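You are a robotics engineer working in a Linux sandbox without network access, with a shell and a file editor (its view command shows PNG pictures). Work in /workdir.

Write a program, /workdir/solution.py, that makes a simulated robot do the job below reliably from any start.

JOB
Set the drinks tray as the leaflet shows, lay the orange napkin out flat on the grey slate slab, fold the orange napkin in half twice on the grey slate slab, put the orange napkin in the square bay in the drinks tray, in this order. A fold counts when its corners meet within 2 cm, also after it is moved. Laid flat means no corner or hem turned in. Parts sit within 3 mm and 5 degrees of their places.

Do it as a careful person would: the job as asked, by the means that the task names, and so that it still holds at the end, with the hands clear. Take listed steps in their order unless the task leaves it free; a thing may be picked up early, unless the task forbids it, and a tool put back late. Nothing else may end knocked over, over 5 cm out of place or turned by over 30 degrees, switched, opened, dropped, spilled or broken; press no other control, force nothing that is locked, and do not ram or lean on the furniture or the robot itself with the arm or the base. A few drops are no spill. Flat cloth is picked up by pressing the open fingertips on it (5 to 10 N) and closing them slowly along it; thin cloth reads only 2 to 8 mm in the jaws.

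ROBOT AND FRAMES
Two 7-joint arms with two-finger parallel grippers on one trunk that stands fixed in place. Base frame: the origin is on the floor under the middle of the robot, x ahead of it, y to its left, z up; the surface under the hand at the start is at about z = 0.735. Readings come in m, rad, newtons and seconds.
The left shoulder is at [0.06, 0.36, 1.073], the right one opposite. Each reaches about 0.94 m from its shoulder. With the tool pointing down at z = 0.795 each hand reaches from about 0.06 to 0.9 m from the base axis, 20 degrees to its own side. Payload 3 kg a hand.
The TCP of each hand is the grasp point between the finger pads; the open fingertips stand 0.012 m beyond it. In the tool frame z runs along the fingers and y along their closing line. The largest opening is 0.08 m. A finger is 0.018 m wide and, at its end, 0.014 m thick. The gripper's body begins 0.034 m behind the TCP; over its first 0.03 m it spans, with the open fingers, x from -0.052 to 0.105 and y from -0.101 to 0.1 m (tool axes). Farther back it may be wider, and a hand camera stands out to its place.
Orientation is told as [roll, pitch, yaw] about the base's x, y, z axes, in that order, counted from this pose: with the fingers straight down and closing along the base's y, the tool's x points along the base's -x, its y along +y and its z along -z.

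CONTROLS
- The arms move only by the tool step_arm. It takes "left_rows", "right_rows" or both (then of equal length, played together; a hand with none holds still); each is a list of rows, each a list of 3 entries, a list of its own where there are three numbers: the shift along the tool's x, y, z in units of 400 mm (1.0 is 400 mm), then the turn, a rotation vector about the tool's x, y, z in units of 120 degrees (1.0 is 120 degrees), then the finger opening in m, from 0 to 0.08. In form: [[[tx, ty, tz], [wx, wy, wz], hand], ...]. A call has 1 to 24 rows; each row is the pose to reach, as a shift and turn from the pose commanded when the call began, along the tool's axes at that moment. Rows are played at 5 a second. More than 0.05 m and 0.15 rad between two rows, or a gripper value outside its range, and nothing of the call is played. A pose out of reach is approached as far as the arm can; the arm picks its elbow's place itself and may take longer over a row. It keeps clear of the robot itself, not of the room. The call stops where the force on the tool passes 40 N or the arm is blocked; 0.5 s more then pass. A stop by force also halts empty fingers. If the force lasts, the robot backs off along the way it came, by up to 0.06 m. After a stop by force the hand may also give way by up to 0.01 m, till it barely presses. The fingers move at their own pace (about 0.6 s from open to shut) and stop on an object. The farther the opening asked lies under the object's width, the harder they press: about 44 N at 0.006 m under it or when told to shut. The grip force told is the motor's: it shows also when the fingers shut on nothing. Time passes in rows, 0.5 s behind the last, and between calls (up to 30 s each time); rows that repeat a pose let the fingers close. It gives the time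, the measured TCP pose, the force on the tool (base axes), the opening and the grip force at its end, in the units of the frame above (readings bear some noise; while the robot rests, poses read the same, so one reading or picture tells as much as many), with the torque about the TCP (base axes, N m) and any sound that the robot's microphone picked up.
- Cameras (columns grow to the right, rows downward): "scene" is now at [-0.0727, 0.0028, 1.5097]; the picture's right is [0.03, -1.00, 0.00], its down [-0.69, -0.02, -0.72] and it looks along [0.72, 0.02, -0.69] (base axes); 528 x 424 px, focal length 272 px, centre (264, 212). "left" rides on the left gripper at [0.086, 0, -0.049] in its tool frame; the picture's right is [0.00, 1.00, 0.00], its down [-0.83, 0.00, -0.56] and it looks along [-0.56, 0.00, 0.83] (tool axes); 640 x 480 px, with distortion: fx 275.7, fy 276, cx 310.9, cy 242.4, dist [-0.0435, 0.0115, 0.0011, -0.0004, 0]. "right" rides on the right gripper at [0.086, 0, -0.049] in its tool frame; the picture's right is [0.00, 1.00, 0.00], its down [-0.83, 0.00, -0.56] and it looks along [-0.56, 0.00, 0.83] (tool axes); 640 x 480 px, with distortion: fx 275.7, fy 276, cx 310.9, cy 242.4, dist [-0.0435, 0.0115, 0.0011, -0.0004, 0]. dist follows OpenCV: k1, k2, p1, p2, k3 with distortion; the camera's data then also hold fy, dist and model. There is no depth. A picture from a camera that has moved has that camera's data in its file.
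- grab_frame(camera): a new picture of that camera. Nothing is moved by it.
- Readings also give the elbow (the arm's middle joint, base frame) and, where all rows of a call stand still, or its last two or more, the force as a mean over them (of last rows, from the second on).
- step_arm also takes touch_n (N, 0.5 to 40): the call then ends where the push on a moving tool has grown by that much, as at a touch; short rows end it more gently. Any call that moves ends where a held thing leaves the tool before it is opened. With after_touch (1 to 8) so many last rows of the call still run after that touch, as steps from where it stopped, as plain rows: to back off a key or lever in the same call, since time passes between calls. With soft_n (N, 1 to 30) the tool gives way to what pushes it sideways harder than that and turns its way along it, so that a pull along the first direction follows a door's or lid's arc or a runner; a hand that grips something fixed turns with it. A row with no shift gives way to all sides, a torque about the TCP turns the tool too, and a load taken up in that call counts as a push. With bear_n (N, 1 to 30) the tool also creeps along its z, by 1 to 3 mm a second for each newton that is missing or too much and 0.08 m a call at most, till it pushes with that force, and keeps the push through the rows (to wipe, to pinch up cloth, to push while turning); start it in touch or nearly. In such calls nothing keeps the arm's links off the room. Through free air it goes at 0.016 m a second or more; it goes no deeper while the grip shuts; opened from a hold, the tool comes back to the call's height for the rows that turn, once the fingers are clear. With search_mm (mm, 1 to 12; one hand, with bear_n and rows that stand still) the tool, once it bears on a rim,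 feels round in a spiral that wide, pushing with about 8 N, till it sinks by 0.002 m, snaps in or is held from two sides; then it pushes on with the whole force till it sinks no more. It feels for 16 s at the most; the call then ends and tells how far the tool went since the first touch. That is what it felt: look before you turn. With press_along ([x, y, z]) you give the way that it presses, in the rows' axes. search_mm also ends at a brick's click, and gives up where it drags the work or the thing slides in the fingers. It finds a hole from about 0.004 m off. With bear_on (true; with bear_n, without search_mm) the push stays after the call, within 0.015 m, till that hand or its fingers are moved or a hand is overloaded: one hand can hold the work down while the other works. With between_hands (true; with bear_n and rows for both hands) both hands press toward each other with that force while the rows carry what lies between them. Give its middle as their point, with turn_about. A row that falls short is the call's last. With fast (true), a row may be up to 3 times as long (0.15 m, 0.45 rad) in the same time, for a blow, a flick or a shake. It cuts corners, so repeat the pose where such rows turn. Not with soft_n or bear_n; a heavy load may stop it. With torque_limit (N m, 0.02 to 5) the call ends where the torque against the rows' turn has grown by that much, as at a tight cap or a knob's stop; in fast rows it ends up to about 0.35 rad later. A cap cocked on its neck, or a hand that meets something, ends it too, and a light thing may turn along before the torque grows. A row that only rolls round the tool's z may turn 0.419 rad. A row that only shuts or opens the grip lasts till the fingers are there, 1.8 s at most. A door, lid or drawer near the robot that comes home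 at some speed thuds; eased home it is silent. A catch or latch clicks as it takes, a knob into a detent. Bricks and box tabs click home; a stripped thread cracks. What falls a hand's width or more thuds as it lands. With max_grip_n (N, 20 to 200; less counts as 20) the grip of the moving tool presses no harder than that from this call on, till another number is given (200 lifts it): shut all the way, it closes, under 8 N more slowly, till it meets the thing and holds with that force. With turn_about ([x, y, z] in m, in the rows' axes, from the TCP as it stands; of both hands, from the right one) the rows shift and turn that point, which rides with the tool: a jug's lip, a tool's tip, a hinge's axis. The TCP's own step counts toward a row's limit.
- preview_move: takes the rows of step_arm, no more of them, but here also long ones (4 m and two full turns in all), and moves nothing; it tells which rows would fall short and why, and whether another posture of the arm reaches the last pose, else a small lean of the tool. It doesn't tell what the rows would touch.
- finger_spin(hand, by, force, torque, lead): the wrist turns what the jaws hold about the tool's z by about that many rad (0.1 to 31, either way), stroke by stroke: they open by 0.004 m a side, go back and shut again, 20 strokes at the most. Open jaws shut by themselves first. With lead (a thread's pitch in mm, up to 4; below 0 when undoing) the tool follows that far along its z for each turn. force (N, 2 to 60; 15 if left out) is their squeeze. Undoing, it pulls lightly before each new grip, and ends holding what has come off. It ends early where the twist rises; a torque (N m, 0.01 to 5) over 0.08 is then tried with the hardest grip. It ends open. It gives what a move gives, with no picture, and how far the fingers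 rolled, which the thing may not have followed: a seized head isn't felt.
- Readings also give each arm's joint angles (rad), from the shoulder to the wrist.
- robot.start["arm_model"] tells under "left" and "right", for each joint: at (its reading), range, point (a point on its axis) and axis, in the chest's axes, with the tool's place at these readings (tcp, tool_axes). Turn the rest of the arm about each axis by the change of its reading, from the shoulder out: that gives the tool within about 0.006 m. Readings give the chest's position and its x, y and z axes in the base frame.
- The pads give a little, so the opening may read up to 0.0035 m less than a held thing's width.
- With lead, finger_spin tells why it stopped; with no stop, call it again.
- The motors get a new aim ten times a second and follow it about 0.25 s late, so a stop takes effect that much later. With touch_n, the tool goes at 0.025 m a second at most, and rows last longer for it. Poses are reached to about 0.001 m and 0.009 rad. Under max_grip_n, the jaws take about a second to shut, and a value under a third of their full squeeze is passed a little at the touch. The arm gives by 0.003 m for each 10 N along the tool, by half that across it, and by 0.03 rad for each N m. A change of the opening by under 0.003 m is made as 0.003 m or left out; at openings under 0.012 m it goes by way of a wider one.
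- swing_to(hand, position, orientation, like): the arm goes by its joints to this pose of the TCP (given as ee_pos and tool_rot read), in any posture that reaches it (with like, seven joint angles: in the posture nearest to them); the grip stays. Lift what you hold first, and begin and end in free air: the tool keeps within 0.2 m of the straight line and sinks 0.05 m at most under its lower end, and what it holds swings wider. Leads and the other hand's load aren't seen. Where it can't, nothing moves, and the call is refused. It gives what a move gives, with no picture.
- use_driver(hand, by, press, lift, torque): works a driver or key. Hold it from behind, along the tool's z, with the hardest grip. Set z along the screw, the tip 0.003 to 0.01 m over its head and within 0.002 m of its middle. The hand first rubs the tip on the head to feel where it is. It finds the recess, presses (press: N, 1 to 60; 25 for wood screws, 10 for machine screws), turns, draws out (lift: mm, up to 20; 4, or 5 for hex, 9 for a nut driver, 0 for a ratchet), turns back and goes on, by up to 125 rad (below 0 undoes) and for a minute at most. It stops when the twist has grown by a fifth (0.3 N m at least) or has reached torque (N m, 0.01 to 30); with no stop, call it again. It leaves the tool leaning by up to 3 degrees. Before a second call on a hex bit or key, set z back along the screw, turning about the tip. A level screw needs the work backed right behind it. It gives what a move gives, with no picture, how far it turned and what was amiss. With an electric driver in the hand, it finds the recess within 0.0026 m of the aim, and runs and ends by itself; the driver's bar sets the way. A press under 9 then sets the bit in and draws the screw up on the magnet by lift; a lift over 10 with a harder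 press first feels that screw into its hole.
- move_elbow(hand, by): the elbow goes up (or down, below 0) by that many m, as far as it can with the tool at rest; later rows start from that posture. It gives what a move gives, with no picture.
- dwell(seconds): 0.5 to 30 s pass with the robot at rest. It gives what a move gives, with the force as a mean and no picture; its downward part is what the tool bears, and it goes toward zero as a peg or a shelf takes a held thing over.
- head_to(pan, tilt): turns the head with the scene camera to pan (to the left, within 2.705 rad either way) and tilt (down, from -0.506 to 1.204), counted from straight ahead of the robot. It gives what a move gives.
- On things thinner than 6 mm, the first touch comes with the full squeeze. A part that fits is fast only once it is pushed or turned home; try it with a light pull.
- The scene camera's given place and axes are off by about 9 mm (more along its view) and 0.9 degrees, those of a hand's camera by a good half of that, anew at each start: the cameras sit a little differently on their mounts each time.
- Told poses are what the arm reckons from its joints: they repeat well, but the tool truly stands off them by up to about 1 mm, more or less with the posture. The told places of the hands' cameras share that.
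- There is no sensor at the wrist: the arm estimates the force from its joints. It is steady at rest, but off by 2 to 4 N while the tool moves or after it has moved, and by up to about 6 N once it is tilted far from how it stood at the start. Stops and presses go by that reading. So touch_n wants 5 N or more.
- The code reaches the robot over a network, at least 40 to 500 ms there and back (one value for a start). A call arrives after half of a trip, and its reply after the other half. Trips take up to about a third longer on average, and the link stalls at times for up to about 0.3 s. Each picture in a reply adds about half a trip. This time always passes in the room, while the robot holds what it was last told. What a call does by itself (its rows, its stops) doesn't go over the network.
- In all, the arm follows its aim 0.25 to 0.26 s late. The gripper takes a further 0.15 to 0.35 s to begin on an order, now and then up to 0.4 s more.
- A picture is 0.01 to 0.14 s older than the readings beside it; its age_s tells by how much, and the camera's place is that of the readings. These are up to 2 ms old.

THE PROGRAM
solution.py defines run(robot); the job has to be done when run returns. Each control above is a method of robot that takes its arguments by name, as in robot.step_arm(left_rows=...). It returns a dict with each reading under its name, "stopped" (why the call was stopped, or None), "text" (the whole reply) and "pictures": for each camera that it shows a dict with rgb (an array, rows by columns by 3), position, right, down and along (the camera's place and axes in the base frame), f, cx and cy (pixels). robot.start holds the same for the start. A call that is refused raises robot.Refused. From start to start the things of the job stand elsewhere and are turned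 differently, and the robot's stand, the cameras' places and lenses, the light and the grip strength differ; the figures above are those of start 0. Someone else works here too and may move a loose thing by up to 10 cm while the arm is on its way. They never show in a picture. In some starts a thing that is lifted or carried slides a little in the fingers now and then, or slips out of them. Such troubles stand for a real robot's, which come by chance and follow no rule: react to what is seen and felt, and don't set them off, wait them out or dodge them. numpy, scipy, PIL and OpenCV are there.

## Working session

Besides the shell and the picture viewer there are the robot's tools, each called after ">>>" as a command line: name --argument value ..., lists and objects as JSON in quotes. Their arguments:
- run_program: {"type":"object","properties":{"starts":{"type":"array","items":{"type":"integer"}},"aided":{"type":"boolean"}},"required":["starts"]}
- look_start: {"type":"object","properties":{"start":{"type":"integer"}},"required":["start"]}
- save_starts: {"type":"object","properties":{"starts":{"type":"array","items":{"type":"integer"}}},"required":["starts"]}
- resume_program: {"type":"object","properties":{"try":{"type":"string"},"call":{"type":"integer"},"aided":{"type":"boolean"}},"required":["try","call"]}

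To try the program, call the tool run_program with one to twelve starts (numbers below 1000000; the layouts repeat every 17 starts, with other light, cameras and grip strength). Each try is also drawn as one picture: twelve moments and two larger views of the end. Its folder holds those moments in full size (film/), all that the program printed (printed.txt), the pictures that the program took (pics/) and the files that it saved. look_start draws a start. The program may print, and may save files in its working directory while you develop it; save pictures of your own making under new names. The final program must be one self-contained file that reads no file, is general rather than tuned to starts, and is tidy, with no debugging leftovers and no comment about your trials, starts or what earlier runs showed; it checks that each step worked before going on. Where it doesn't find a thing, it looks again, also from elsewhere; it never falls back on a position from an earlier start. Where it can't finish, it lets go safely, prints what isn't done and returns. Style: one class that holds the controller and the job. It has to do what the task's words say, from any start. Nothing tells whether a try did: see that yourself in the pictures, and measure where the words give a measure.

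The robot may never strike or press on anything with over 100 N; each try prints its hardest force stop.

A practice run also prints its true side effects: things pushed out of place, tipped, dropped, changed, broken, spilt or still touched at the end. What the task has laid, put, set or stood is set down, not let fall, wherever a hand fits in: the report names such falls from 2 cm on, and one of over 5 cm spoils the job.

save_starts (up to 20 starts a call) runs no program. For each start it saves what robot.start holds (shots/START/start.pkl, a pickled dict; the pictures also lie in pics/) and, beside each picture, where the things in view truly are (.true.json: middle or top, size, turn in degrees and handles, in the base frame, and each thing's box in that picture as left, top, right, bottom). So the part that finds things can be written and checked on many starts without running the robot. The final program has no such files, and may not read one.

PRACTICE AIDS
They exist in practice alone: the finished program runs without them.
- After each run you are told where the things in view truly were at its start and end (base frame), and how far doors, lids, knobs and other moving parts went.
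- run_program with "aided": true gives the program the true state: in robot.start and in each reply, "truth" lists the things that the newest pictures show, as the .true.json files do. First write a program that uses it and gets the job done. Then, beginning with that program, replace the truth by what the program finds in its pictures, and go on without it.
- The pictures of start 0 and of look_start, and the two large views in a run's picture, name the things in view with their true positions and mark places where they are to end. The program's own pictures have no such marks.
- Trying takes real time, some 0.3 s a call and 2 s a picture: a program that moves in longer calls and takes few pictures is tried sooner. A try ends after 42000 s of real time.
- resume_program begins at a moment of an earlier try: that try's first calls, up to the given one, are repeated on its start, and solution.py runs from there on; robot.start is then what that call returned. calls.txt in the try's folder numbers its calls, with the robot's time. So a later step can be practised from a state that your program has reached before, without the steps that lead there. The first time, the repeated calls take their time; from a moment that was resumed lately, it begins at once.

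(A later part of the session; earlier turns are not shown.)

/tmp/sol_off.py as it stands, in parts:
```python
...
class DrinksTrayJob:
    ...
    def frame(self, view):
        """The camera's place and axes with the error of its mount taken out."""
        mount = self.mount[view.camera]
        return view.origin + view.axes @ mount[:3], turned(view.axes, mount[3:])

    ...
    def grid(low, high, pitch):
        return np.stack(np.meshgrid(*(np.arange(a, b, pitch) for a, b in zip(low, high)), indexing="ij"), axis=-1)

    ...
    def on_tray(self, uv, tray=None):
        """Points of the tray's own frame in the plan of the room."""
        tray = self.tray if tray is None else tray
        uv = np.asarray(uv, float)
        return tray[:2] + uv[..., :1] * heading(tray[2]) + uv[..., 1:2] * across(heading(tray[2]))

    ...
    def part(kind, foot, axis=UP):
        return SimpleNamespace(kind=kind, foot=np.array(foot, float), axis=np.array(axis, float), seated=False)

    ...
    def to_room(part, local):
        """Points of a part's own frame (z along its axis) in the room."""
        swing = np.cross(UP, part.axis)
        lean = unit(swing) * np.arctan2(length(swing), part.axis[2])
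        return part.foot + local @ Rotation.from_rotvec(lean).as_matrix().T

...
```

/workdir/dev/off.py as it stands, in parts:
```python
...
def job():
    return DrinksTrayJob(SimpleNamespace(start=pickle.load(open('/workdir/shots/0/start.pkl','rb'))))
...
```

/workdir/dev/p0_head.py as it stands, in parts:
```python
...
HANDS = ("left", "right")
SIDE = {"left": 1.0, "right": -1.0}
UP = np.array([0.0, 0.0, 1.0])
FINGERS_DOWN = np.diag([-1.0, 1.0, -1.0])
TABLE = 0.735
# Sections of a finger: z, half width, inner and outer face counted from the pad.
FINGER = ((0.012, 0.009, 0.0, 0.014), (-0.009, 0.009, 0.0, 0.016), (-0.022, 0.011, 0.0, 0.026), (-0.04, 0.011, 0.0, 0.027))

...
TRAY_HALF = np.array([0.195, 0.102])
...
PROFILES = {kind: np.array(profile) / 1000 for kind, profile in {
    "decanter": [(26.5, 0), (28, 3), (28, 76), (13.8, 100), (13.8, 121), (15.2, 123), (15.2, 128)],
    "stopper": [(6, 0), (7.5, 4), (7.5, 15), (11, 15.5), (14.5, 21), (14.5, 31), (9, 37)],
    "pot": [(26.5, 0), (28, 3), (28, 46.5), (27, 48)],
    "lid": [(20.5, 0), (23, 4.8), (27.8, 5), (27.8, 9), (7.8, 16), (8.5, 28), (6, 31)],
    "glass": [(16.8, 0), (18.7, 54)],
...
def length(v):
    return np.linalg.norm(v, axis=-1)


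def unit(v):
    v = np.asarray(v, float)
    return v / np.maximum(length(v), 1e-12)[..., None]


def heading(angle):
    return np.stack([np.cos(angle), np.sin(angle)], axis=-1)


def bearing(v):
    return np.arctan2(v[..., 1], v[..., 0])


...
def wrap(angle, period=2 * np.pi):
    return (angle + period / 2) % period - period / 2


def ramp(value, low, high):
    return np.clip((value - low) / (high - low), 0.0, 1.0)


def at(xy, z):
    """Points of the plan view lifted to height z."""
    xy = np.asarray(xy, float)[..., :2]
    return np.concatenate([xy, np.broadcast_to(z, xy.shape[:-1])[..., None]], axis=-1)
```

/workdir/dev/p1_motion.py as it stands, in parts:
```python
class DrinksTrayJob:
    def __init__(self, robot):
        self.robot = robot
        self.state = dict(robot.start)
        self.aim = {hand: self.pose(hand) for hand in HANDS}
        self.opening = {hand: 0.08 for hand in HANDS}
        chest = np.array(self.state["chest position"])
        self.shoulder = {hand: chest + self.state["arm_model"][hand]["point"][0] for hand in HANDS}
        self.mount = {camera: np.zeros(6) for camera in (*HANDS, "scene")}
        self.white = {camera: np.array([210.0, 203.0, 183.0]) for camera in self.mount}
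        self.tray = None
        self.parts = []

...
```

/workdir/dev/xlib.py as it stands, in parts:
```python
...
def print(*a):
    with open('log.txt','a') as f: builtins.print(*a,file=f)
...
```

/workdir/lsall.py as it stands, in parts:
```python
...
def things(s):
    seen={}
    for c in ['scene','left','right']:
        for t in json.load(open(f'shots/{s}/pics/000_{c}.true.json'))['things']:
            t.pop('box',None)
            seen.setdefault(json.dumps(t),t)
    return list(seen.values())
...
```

View /workdir/v/a.png

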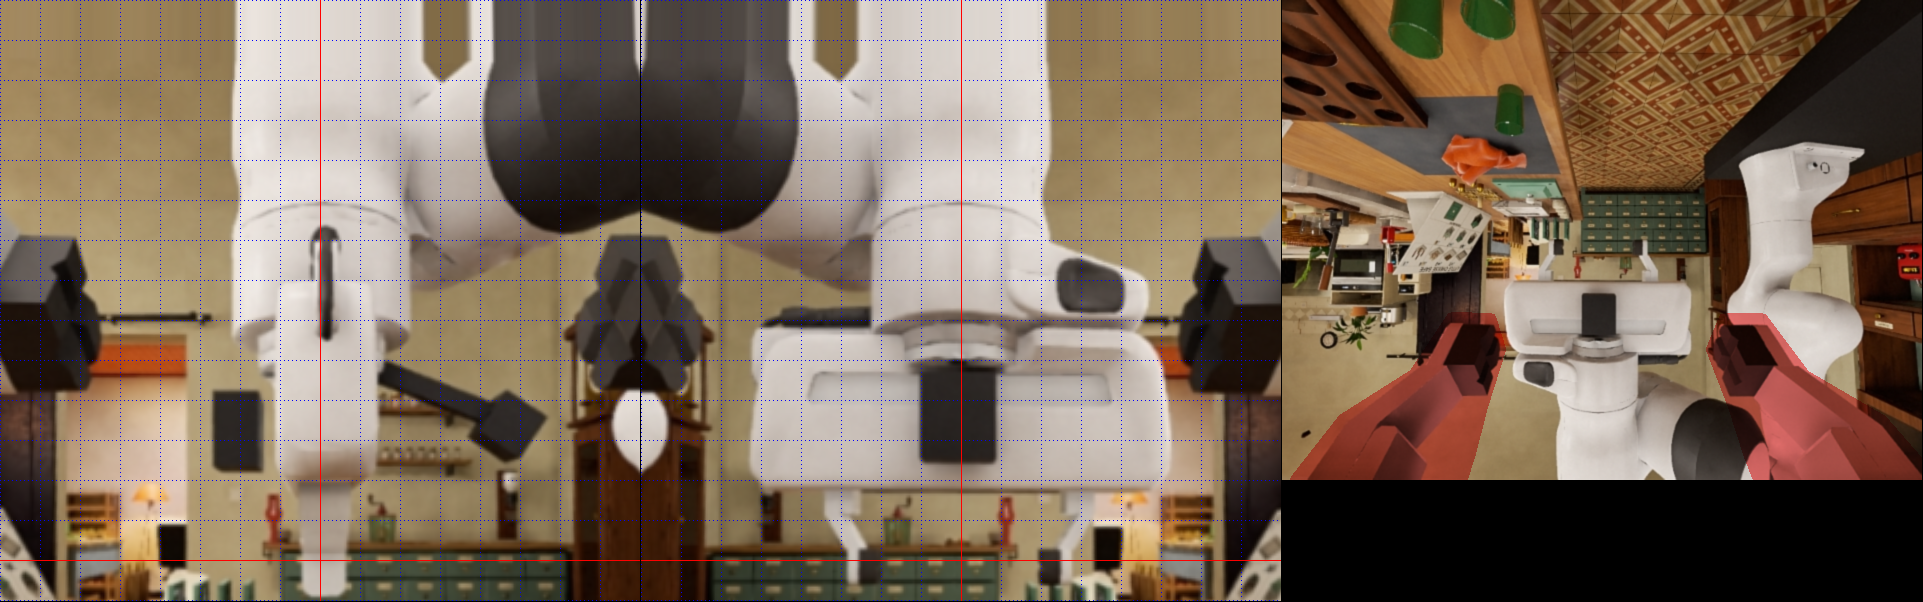

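```bash
cd /workdir; python3 - <<'E'
s=open('/workdir/dev/p0_head.py').read()
i=s.index("FINGER = (("); k=s.index("\n",i)
s=s[:i]+'''FINGER = ((0.012, 0.009, 0.0, 0.014), (-0.008, 0.009, 0.0, 0.016), (-0.009, 0.009, 0.005, 0.016),
          (-0.022, 0.011, 0.011, 0.026), (-0.04, 0.011, 0.009, 0.027))
# The hand as boxes (low and high corner) and drums (radius, from z, to z) in the tool frame.
HAND_BOXES = np.array([[(-19, -104, -122), (19, 104, -34)], [(-26, -65, -110), (26, 65, -58)], [(-32, 0, -157), (32, 90, -115)],
                       [(-53, -17, -82), (-26, 17, -43)], [(72, -24, -88), (116, 24, -44)], [(26, -10, -100), (80, 10, -68)]]) / 1000
HAND_DRUMS = ((0.033, -0.11, -0.08), (0.044, -0.29, -0.107))
WRIST_BACK, WRIST_ASIDE, ARM_LENGTH = 0.207, 0.088, 0.719'''+s[k:]
open('/workdir/dev/p0_head.py','w').write(s)
E
cat > dev/p5_plan.py <<'E'
    # ------------------------------------------------------ reach and clearance

    def wrist(self, hand, positions, axes):
        """Where the wrist is for these poses of the tool, with the arm as little stretched as can be."""
        along = axes[..., 2]
        flange = positions - WRIST_BACK * along
        home = self.shoulder[hand] - flange
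        return flange + WRIST_ASIDE * unit(home - np.sum(home * along, axis=-1)[..., None] * along)

    def spare_reach(self, hand, positions, axes):
        return ARM_LENGTH - length(self.wrist(hand, positions, axes) - self.shoulder[hand])

    def easy_yaw(self, hand, position):
        """The yaw at which the last joint is in the middle of its range."""
        return bearing(position - self.shoulder[hand]) - SIDE[hand] * np.pi / 4

    def surface_points(self, part):
        profile = PROFILES[part.kind]
        levels = np.union1d(profile[:, 1], np.arange(0, profile[-1, 1], 0.012))
        circle = heading(np.linspace(0, 2 * np.pi, 16, endpoint=False))
        return self.to_room(part, np.concatenate([at(np.interp(z, profile[:, 1], profile[:, 0]) * circle, z) for z in levels]))

    def obstacles(self, leave_out=None):
        deck = at(self.on_tray(self.grid(-TRAY_HALF, TRAY_HALF + 0.001, 0.017)), TRAY_TOP).reshape(-1, 3)
        return np.concatenate([deck, self.surroundings] + [self.surface_points(p) for p in self.parts if p is not leave_out])

    def clearance(self, hand, positions, axes, opening, points):
        """For each of the tool's poses, the gap between the hand and the table or the nearest point."""
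        points = points[length(points - positions.mean(axis=0)) < 0.33]
        points = np.vstack([points, [[9.0, 9.0, 9.0]]]).astype(np.float32)
        x, y, z = np.moveaxis((points - positions[:, None].astype(np.float32)) @ axes.astype(np.float32), -1, 0)

        def outside(*gaps):
            return np.sqrt(sum(np.maximum(gap, 0) ** 2 for gap in gaps).min(axis=1))

        def beyond(value, low, high):
            return np.abs(value - float(low + high) / 2) - float(high - low) / 2

        gaps = [outside(*(beyond(v, a, b) for v, a, b in zip((x, y, z), low, high))) for low, high in HAND_BOXES]
        gaps += [outside(np.hypot(x, y) - radius, beyond(z, low, high)) for radius, low, high in HAND_DRUMS]
        thickness = 0.015 + 0.012 * ramp(-z, 0.008, 0.022)
        gaps.append(1.6 * outside(np.abs(x) - 0.01, np.abs(np.abs(y) - (opening + thickness) / 2) - thickness / 2, beyond(z, -0.035, 0.012)))
        wrist = self.wrist(hand, positions, axes)
        for back in (0.0, 0.08, 0.16):
            joint = wrist + back * unit(self.shoulder[hand] - wrist)
            gaps += [length(points - joint[:, None]).min(axis=1) - 0.075, joint[:, 2] - 0.06 - TABLE]
        corners = np.array([corner for box in HAND_BOXES for corner in itertools.product(*box.T)])
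        gaps.append(positions[:, 2] + (axes[:, 2] @ corners.T).min(axis=1) - TABLE)
        return np.min(gaps, axis=0)

E
sed -i 's/^        self.parts = \[\]/        self.parts = []\n        self.surroundings = np.zeros((0, 3))/' dev/p1_motion.py
cat > /tmp/q.py <<'E'
exec(open('/workdir/dev/off.py').read())
sys.path.insert(0,'/workdir'); from lsall import things
import time
Y,Pi=np.meshgrid(np.radians(np.arange(-180,180,5.)),np.radians(np.arange(-30,56,2.5)));Y=Y.ravel();Pi=Pi.ravel()
A=Rotation.from_euler('xyz',np.c_[0*Y,Pi,Y]).as_matrix()@FINGERS_DOWN
for s in range(17):
    j=job(); t=[t for t in things(s) if t['name']=='walnut drinks tray'][0]; j.tray=np.array([*t['centre'][:2],np.radians(t['yaw'])])
    o=f"{s} {t['yaw']:.0f}"
    d=j.on_tray(SEATS['decanter'][0]); p=j.on_tray(SEATS['pot'][0])
    j.parts=[j.part('decanter',at(d,0.743)),j.part('stopper',at(d,0.743+0.128-0.015))]
    G=sorted(j.on_tray(SEATS['glass']),key=lambda g:-g[0])
    for k,f,hgt,w in [('pot',at(p,0.743),0.046,0.064),('lid',at(p,0.786),0.029,0.026)]+[('glass',at(g,0.743),0.048,0.044) for g in G]:
        best=(-1,)
        for h in HANDS:
            P=np.tile(f+hgt*UP,(len(Y),1)); ok=(j.spare_reach(h,P,A)>0.005)&(abs(wrap(Y-j.easy_yaw(h,f)))<2.75)
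            if ok.any():
                c=j.clearance(h,P[ok],A[ok],w,j.obstacles()); i=(np.minimum(c,0.012)-1e-3*abs(Pi[ok])).argmax()
                best=max(best,(round(min(c[i],0.012)*1e3),h[0],round(np.degrees(Y[ok][i])),round(np.degrees(Pi[ok][i]))))
        o+=f' {k[0]}:'+','.join(map(str,best)); j.parts.append(j.part(k,f))
    print(o)
E
python3 /tmp/q.py
```

```text
0 80 p:3,l,145,18 l:12,l,140,18 g:12,l,-40,-18 g:6,l,-155,28 g:12,l,-180,0 g:12,l,-100,0 g:12,r,40,-20 g:12,l,-125,-5
1 -89 p:12,r,-140,0 l:12,r,-145,0 g:12,r,-40,-2 g:12,r,60,-10 g:12,r,-175,0 g:12,r,-80,0 g:12,r,-180,0 g:12,r,-95,0
2 89 p:12,r,40,-2 l:12,r,-50,-2 g:12,r,175,35 g:9,l,-65,-30 g:12,r,5,-7 g:12,r,-85,0 g:12,r,-145,0 g:12,r,60,7
3 -87 p:12,r,-45,0 l:12,r,-140,0 g:12,r,-25,-10 g:12,r,55,-18 g:12,r,-170,0 g:12,r,-75,0 g:12,r,-180,0 g:12,r,-95,0
4 -95 p:12,r,-145,0 l:12,r,-150,0 g:12,r,60,-5 g:12,r,-60,0 g:12,r,85,0 g:12,r,-90,0 g:12,r,-95,0 g:12,r,-100,0
5 90 p:3,l,-35,-18 l:12,l,-35,-15 g:12,l,-145,25 g:12,l,-45,-10 g:12,l,-90,0 g:12,l,-140,0 g:12,r,-25,-15 g:12,r,50,-20
6 84 p:9,l,140,12 l:12,l,-40,-10 g:12,l,-45,-10 g:12,l,-75,-30 g:12,l,-180,0 g:12,l,-95,0 g:12,r,175,50 g:12,l,-120,-5
7 -95 p:12,r,-145,0 l:12,r,-150,0 g:12,r,55,-7 g:12,r,-60,0 g:12,r,85,0 g:12,r,-90,0 g:12,r,-95,0 g:12,r,-100,0
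8 -88 p:12,r,-135,0 l:12,r,-140,0 g:12,r,30,-10 g:12,r,55,-20 g:12,r,-175,0 g:12,r,-80,0 g:12,r,-180,0 g:12,r,-90,0
9 87 p:0,r,15,-30 l:9,l,150,22 g:12,l,-20,-15 g:4,l,-60,-30 g:12,l,-180,0 g:12,l,-95,0 g:12,r,50,-20 g:12,l,-120,-5
10 -91 p:12,r,-140,0 l:12,r,-145,0 g:12,r,55,-15 g:12,r,40,-7 g:12,r,90,0 g:12,r,-85,0 g:12,r,-95,0 g:12,r,-100,0
11 -94 p:12,r,-145,0 l:12,r,-150,0 g:12,r,60,-5 g:12,r,-55,0 g:12,r,-85,0 g:12,r,-90,0 g:12,r,-95,0 g:12,r,-100,0
12 -91 p:12,r,-50,0 l:12,r,-145,0 g:12,r,65,-5 g:12,r,-55,0 g:12,r,90,0 g:12,r,-85,0 g:12,r,-100,0 g:12,r,-100,0
13 92 p:9,r,-145,15 l:12,r,40,-12 g:4,l,-5,-30 g:12,l,-45,-20 g:12,l,-85,-12 g:12,r,-130,18 g:12,r,-35,-5 g:12,r,-140,0
14 -86 p:12,r,-45,0 l:12,r,-140,0 g:12,r,-20,-7 g:12,r,60,-15 g:12,r,-170,0 g:12,r,-75,0 g:12,r,-180,0 g:12,r,-95,0
15 -87 p:12,r,-45,0 l:12,r,-140,0 g:12,r,-50,-2 g:12,r,65,-5 g:12,r,-170,0 g:12,r,-75,0 g:12,r,-180,0 g:12,r,-95,0
16 -86 p:12,r,-45,0 l:12,r,-140,0 g:12,r,-35,-7 g:12,r,60,-12 g:12,r,-170,0 g:12,r,-75,0 g:12,r,-180,0 g:12,r,-95,0
```

```bash
cd /workdir; ls; ls dev runs; wc -l dev/*.py; cat dev/build.sh
```

```text
dev
lsall.py
pics
runs
shots
solution.py
start0
v
dev:
base0.py
build.sh
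cal.pkl
mont.py
off.py
p0_head.py
p1_motion.py
p2_camera.py
p3_trayvision.py
p4_partvision.py
p5_plan.py
t_cal.py
t_det.py
x1.py
x2.py
xlib.py

runs:
002_start1
003_start0
004_start0
005_start0
005_start1
005_start3
005_start4
006_start0
006_start1
006_start10
006_start12
006_start13
006_start19
006_start24
006_start28
006_start3
006_start5
006_start6
006_start9
   30 dev/base0.py
   16 dev/mont.py
   38 dev/off.py
  103 dev/p0_head.py
   81 dev/p1_motion.py
  100 dev/p2_camera.py
  102 dev/p3_trayvision.py
  160 dev/p4_partvision.py
   50 dev/p5_plan.py
   19 dev/t_cal.py
   10 dev/t_det.py
   19 dev/x1.py
   11 dev/x2.py
   34 dev/xlib.py
  773 total
#!/bin/bash
cd /workdir
if [ -z "$1" ]; then cat dev/p[0-9]*.py dev/tail.py > solution.py; else cat dev/p[0-9]*.py dev/xlib.py dev/$1 > solution.py; fi
python3 -c "import ast;ast.parse(open('solution.py').read())"
```

```bash
cd /workdir; cat dev/p0_head.py dev/p1_motion.py dev/p2_camera.py
```

```text
"""Set the drinks tray, then spread the napkin on the slab, fold it twice and put it in the tray's bay."""

import itertools
from types import SimpleNamespace

import cv2
import numpy as np
from scipy import ndimage
from scipy.optimize import least_squares
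from scipy.spatial.transform import Rotation

HANDS = ("left", "right")
SIDE = {"left": 1.0, "right": -1.0}
UP = np.array([0.0, 0.0, 1.0])
FINGERS_DOWN = np.diag([-1.0, 1.0, -1.0])
TABLE = 0.735

# Sections of a finger: z, half width, inner and outer face counted from the pad.
FINGER = ((0.012, 0.009, 0.0, 0.014), (-0.008, 0.009, 0.0, 0.016), (-0.009, 0.009, 0.005, 0.016),
          (-0.022, 0.011, 0.011, 0.026), (-0.04, 0.011, 0.009, 0.027))
# The hand as boxes (low and high corner) and drums (radius, from z, to z) in the tool frame.
HAND_BOXES = np.array([[(-19, -104, -122), (19, 104, -34)], [(-26, -65, -110), (26, 65, -58)], [(-32, 0, -157), (32, 90, -115)],
                       [(-53, -17, -82), (-26, 17, -43)], [(72, -24, -88), (116, 24, -44)], [(26, -10, -100), (80, 10, -68)]]) / 1000
HAND_DRUMS = ((0.033, -0.11, -0.08), (0.044, -0.29, -0.107))
WRIST_BACK, WRIST_ASIDE, ARM_LENGTH = 0.207, 0.088, 0.719

# The tray in its own frame: u runs from the bay to the glasses, v to the left of that.
TRAY_HALF = np.array([0.195, 0.102])
TRAY_TOP, TRAY_FLOOR = TABLE + 0.022, TABLE + 0.009
BAY_MIDDLE, BAY_HALF = np.array([-0.095, 0.0]), np.array([0.092, 0.094])
SEATS = {"decanter": [(0.036, 0.046)], "pot": [(0.036, -0.046)],
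         "glass": [(u, v) for u in (0.106, 0.162) for v in (0.064, 0.0, -0.064)]}
SEAT_RADIUS = {"decanter": 0.029, "pot": 0.029, "glass": 0.0177}

# The parts are round: (radius, height) from the foot up.
PROFILES = {kind: np.array(profile) / 1000 for kind, profile in {
    "decanter": [(26.5, 0), (28, 3), (28, 76), (13.8, 100), (13.8, 121), (15.2, 123), (15.2, 128)],
    "stopper": [(6, 0), (7.5, 4), (7.5, 15), (11, 15.5), (14.5, 21), (14.5, 31), (9, 37)],
    "pot": [(26.5, 0), (28, 3), (28, 46.5), (27, 48)],
    "lid": [(20.5, 0), (23, 4.8), (27.8, 5), (27.8, 9), (7.8, 16), (8.5, 28), (6, 31)],
    "glass": [(16.8, 0), (18.7, 54)],
    "ring": [(19, 0), (19, 16)]}.items()}
# What shows through the walls of the clear ones.
INSIDES = {"decanter": np.array([(24.8, 5), (24.8, 74), (18.5, 84)]) / 1000, "glass": np.array([(13.8, 10), (16.4, 52)]) / 1000}
# What to look for round each part's axis: colour, height, inner and outer radius, weight.
MARKS = {
    "pot": [("yellow", 0.047, 0.0235, 0.028, 0.7), ("dark", 0.047, 0, 0.02, 0.5), ("dark", 0.047, 0.024, 0.028, -0.5), ("yellow", 0.047, 0.034, 0.04, -0.5)],
    "lid": [("yellow", 0.01, 0.012, 0.026, 0.8), ("green", 0.027, 0, 0.006, 0.4), ("green", 0.027, 0.012, 0.017, -0.8), ("yellow", 0.01, 0.033, 0.04, -0.8)],
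    "glass": [("green", 0.008, 0, 0.014, 0.6), ("green", 0.045, 0, 0.016, 0.6), ("green", 0.025, 0.025, 0.032, -1.0)],
    "decanter": [("wine", 0.012, 0, 0.023, 0.6), ("wine", 0.07, 0, 0.023, 0.6), ("wine", 0.04, 0.038, 0.05, -1.2)],
    "stopper": [("amber", 0.026, 0, 0.013, 1.2), ("amber", 0.026, 0.019, 0.027, -1.2)],
    "ring": [("walnut", 0.012, 0.008, 0.018, 1.2), ("walnut", 0.012, 0.024, 0.032, -1.5)]}
SLIDING = np.eye(6)[:2]


def attitude(yaw=0.0, pitch=0.0, roll=0.0):
    """Tool axes (as columns) for angles counted from the fingers-down pose."""
    return Rotation.from_euler("xyz", [roll, pitch, yaw]).as_matrix() @ FINGERS_DOWN


def turn_between(a, b):
    return Rotation.from_matrix(a.T @ b).as_rotvec()


def turned(axes, rotvec):
    return axes @ Rotation.from_rotvec(rotvec).as_matrix()


def length(v):
    return np.linalg.norm(v, axis=-1)


def unit(v):
    v = np.asarray(v, float)
    return v / np.maximum(length(v), 1e-12)[..., None]


def heading(angle):
    return np.stack([np.cos(angle), np.sin(angle)], axis=-1)


def bearing(v):
    return np.arctan2(v[..., 1], v[..., 0])


def across(v):
    return np.stack([-v[..., 1], v[..., 0]], axis=-1)


def wrap(angle, period=2 * np.pi):
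    return (angle + period / 2) % period - period / 2


def ramp(value, low, high):
    return np.clip((value - low) / (high - low), 0.0, 1.0)


def at(xy, z):
    """Points of the plan view lifted to height z."""
    xy = np.asarray(xy, float)[..., :2]
    return np.concatenate([xy, np.broadcast_to(z, xy.shape[:-1])[..., None]], axis=-1)


class DrinksTrayJob:
    def __init__(self, robot):
        self.robot = robot
        self.state = dict(robot.start)
        self.aim = {hand: self.pose(hand) for hand in HANDS}
        self.opening = {hand: 0.08 for hand in HANDS}
        chest = np.array(self.state["chest position"])
        self.shoulder = {hand: chest + self.state["arm_model"][hand]["point"][0] for hand in HANDS}
        self.mount = {camera: np.zeros(6) for camera in (*HANDS, "scene")}
        self.white = {camera: np.array([210.0, 203.0, 183.0]) for camera in self.mount}
        self.tray = None
        self.parts = []
        self.surroundings = np.zeros((0, 3))

    # ------------------------------------------------------------------ motion

    def pose(self, hand):
        roll, pitch, yaw = self.state[hand + "_tool_rot"]
        return np.array(self.state[hand + "_ee_pos"]), attitude(yaw, pitch, roll)

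    def width(self, hand):
        return self.state[hand + "_width"]

    def play(self, paths, **options):
        """Run equally long lists of (position, axes, opening), one a hand; gives the reason of a stop."""
        count = len(next(iter(paths.values())))
        for first in range(0, count, 24):
            rows = {}
            for hand, path in paths.items():
                origin, axes = self.aim[hand]
                rows[hand + "_rows"] = [
                    [(axes.T @ (p - origin) / 0.4).tolist(), (turn_between(axes, r) / np.radians(120)).tolist(), float(w)]
                    for p, r, w in path[first:first + 24]]
            reply = self.robot.step_arm(**rows, **options)
            self.state.update(reply)
            for hand, path in paths.items():
                position, axes, self.opening[hand] = path[min(first + 24, count) - 1]
                measured = self.pose(hand)
                astray = length(measured[0] - position) > 0.003 or length(turn_between(measured[1], axes)) > 0.02
                self.aim[hand] = measured if reply["stopped"] or astray or "bear_n" in options else (position, axes)
            if reply["stopped"]:
                return reply["stopped"]
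        return None

    @staticmethod
    def rows_needed(start, end, step, turn=0.13):
        return max(1, int(np.ceil(max(length(end[0] - start[0]) / step, length(turn_between(start[1], end[1])) / turn))))

    @staticmethod
    def line(start, end, count, opening):
        rotvec = turn_between(start[1], end[1])
        return [(start[0] + (end[0] - start[0]) * s, turned(start[1], rotvec * s), opening)
                for s in np.arange(1, count + 1) / count]

    def through(self, hand, poses, opening=None, step=0.04, **options):
        """Move one hand along straight lines through the poses."""
        opening = self.opening[hand] if opening is None else opening
        path, last = [], self.aim[hand]
        for pose in poses:
            path += self.line(last, pose, self.rows_needed(last, pose, step), opening)
            last = pose
        return self.play({hand: path}, **options)

    def move(self, hand, position=None, axes=None, opening=None, step=0.04, **options):
        position = self.aim[hand][0] if position is None else np.asarray(position, float)
        axes = self.aim[hand][1] if axes is None else axes
        return self.through(hand, [(position, axes)], opening, step, **options)

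    def together(self, routes, step=0.04, **options):
        """Move both hands in time with each other through as many poses each."""
        paths, last = {hand: [] for hand in routes}, dict(self.aim)
        for poses in zip(*routes.values()):
            count = max(self.rows_needed(last[hand], pose, step) for hand, pose in zip(routes, poses))
            for hand, pose in zip(routes, poses):
                paths[hand] += self.line(last[hand], pose, count, self.opening[hand])
                last[hand] = pose
        return self.play(paths, **options)

    def fingers(self, hand, openings, **options):
        return self.play({hand: [(*self.aim[hand], w) for w in openings]}, **options)

    # ----------------------------------------------------------------- cameras

    def look(self, camera):
        return self.view_of(camera, self.robot.grab_frame(camera=camera)["pictures"][camera])

    def view_of(self, camera, picture):
        rgb = cv2.GaussianBlur(np.asarray(picture["rgb"], np.float32), (0, 0), 0.6)
        view = SimpleNamespace(
            camera=camera, rgb=rgb, origin=np.array(picture["position"], float),
            axes=Rotation.from_matrix(np.column_stack([picture[k] for k in ("right", "down", "along")])).as_matrix(),
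            focal=np.array([picture["f"], picture.get("fy", picture["f"])]),
            centre=np.array([picture["cx"], picture["cy"]]), dist=np.array(picture.get("dist", np.zeros(5)), float),
            free=np.ones(rgb.shape[:2], np.uint8))
        if camera in HANDS:
            view.tool, view.gap = self.pose(camera), self.width(camera)
            self.mask_fingers(view)
        return view

    def mask_fingers(self, view):
        """Mark the pixels that the camera's own hand covers."""
        position, axes = view.tool
        view.free[:] = 1
        for side in (-1, 1):
            for low, high in zip(FINGER[:-1], FINGER[1:]):
                corners = np.array([(x * half, side * (view.gap / 2 + y), z) for z, half, inner, outer in (low, high)
                                    for x in (-1, 1) for y in (inner, outer)])
                self.paint(view, view.free, position + corners @ axes.T, 0)
        palm = np.array([(x, y, -0.037) for x in (-0.02, 0.02) for y in np.linspace(-0.04, 0.04, 5)])
        view.free[max(0, int(self.project(view, position + palm @ axes.T)[:, 1].min())):] = 0
        margin = 4 if self.mount[view.camera].any() else 22
        view.free = cv2.erode(view.free, cv2.getStructuringElement(cv2.MORPH_ELLIPSE, (2 * margin + 1,) * 2))

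    def paint(self, view, canvas, points, value):
        cv2.fillConvexPoly(canvas, cv2.convexHull(np.round(self.project(view, points)).astype(np.int32)), value)

    def frame(self, view):
        """The camera's place and axes with the error of its mount taken out."""
        mount = self.mount[view.camera]
        return view.origin + view.axes @ mount[:3], turned(view.axes, mount[3:])

    def project(self, view, points):
        origin, axes = self.frame(view)
        local = (points - origin) @ axes
        depth = np.maximum(local[..., 2], 0.005)
        x, y = local[..., 0] / depth, local[..., 1] / depth
        k1, k2, p1, p2, k3 = view.dist[:5]
        r2 = np.minimum(x * x + y * y, 3.0)
        gain = 1 + r2 * (k1 + r2 * (k2 + r2 * k3)) + np.clip(2 * (p1 * y + p2 * x), -0.02, 0.02)
        return np.stack([x * gain + p2 * r2, y * gain + p1 * r2], axis=-1) * view.focal + view.centre

    def rays(self, view, pixels):
        matrix = np.array([[view.focal[0], 0, view.centre[0]], [0, view.focal[1], view.centre[1]], [0, 0, 1]])
        flat = cv2.undistortPoints(np.asarray(pixels, float).reshape(-1, 1, 2), matrix, view.dist)
        return unit(at(flat.reshape(np.shape(pixels)), 1.0) @ self.frame(view)[1].T)

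    @staticmethod
    def sample(image, pixels):
        flat = np.asarray(pixels, np.float32).reshape(-1, 2)
        padded = np.resize(flat, (-(-max(len(flat), 1) // 512), 512, 2))
        values = cv2.remap(image, padded, None, cv2.INTER_LINEAR, borderMode=cv2.BORDER_REPLICATE)
        return values.reshape(-1, *image.shape[2:])[:len(flat)].reshape(pixels.shape[:-1] + image.shape[2:])

    def in_sight(self, view, pixels, free=None):
        size = np.array(view.rgb.shape[1::-1])
        return np.all((pixels > 2) & (pixels < size - 3), axis=-1) & (self.sample(view.free if free is None else free, pixels) > 0)

    @staticmethod
    def grid(low, high, pitch):
        return np.stack(np.meshgrid(*(np.arange(a, b, pitch) for a, b in zip(low, high)), indexing="ij"), axis=-1)

    def plan_view(self, view, points):
        """The colours at these points of the room, and which of them the view shows."""
        pixels = self.project(view, points)
        return self.sample(view.rgb, pixels), self.in_sight(view, pixels)

    def tones(self, view, rgb=None):
        """Redness, yellowness and lightness, each as a logarithm and counted from the bay's lining."""
        tone = np.log(((view.rgb if rgb is None else rgb) + 14.0) / (self.white[view.camera] + 14.0).astype(np.float32))
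        return tone[..., 0] - tone[..., 1], tone[..., 1] - tone[..., 2], np.maximum(tone[..., 0], tone[..., 1])

    def edge_strength(self, view, pixels, normals, offsets, rising=False):
        """How sharply the colour changes along each normal; where rising is set, only getting brighter counts."""
        probes = pixels[:, None] + offsets[:, None] * normals[:, None]
        profile = sum(self.sample(view.rgb, probes + k * across(normals)[:, None]) for k in (-1, 0, 1)) / 3
        slope = 2 * ndimage.gaussian_filter1d(profile, 1.1, axis=1, order=1, mode="nearest")
        return np.where(np.reshape(rising, (-1, 1)), np.maximum(slope.sum(-1), 0) / 3 ** 0.5, length(slope))

    def find_edges(self, view, pixels, normals, reach, rising=False, free=None):
        """Where the picture's edges cross these normals, and how clear they are (0 to 1)."""
        offsets = np.arange(-reach - 2, reach + 2.01, 0.5)
        strength = self.edge_strength(view, pixels, normals, offsets, rising)[:, 3:-3]
        middle, offsets = strength[:, 1:-1], offsets[4:-4]
        peaks = (middle >= strength[:, :-2]) & (middle > strength[:, 2:])
        best = np.argmax(peaks * middle * np.exp(-0.5 * (offsets / reach) ** 2), axis=1)
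        rows = np.arange(len(best))
        before, peak, after = (strength[rows, best + k] for k in range(3))
        shift = offsets[best] + np.clip(0.25 * (after - before) / np.maximum(2 * peak - before - after, 1e-6), -0.5, 0.5)
        seen = np.all([self.in_sight(view, pixels + k * (reach + 1) * normals, free) for k in (-1, 0, 1)], axis=0)
        return pixels + shift[:, None] * normals, seen * peaks[rows, best] * ramp(peak, 3.0, 17.0)
```

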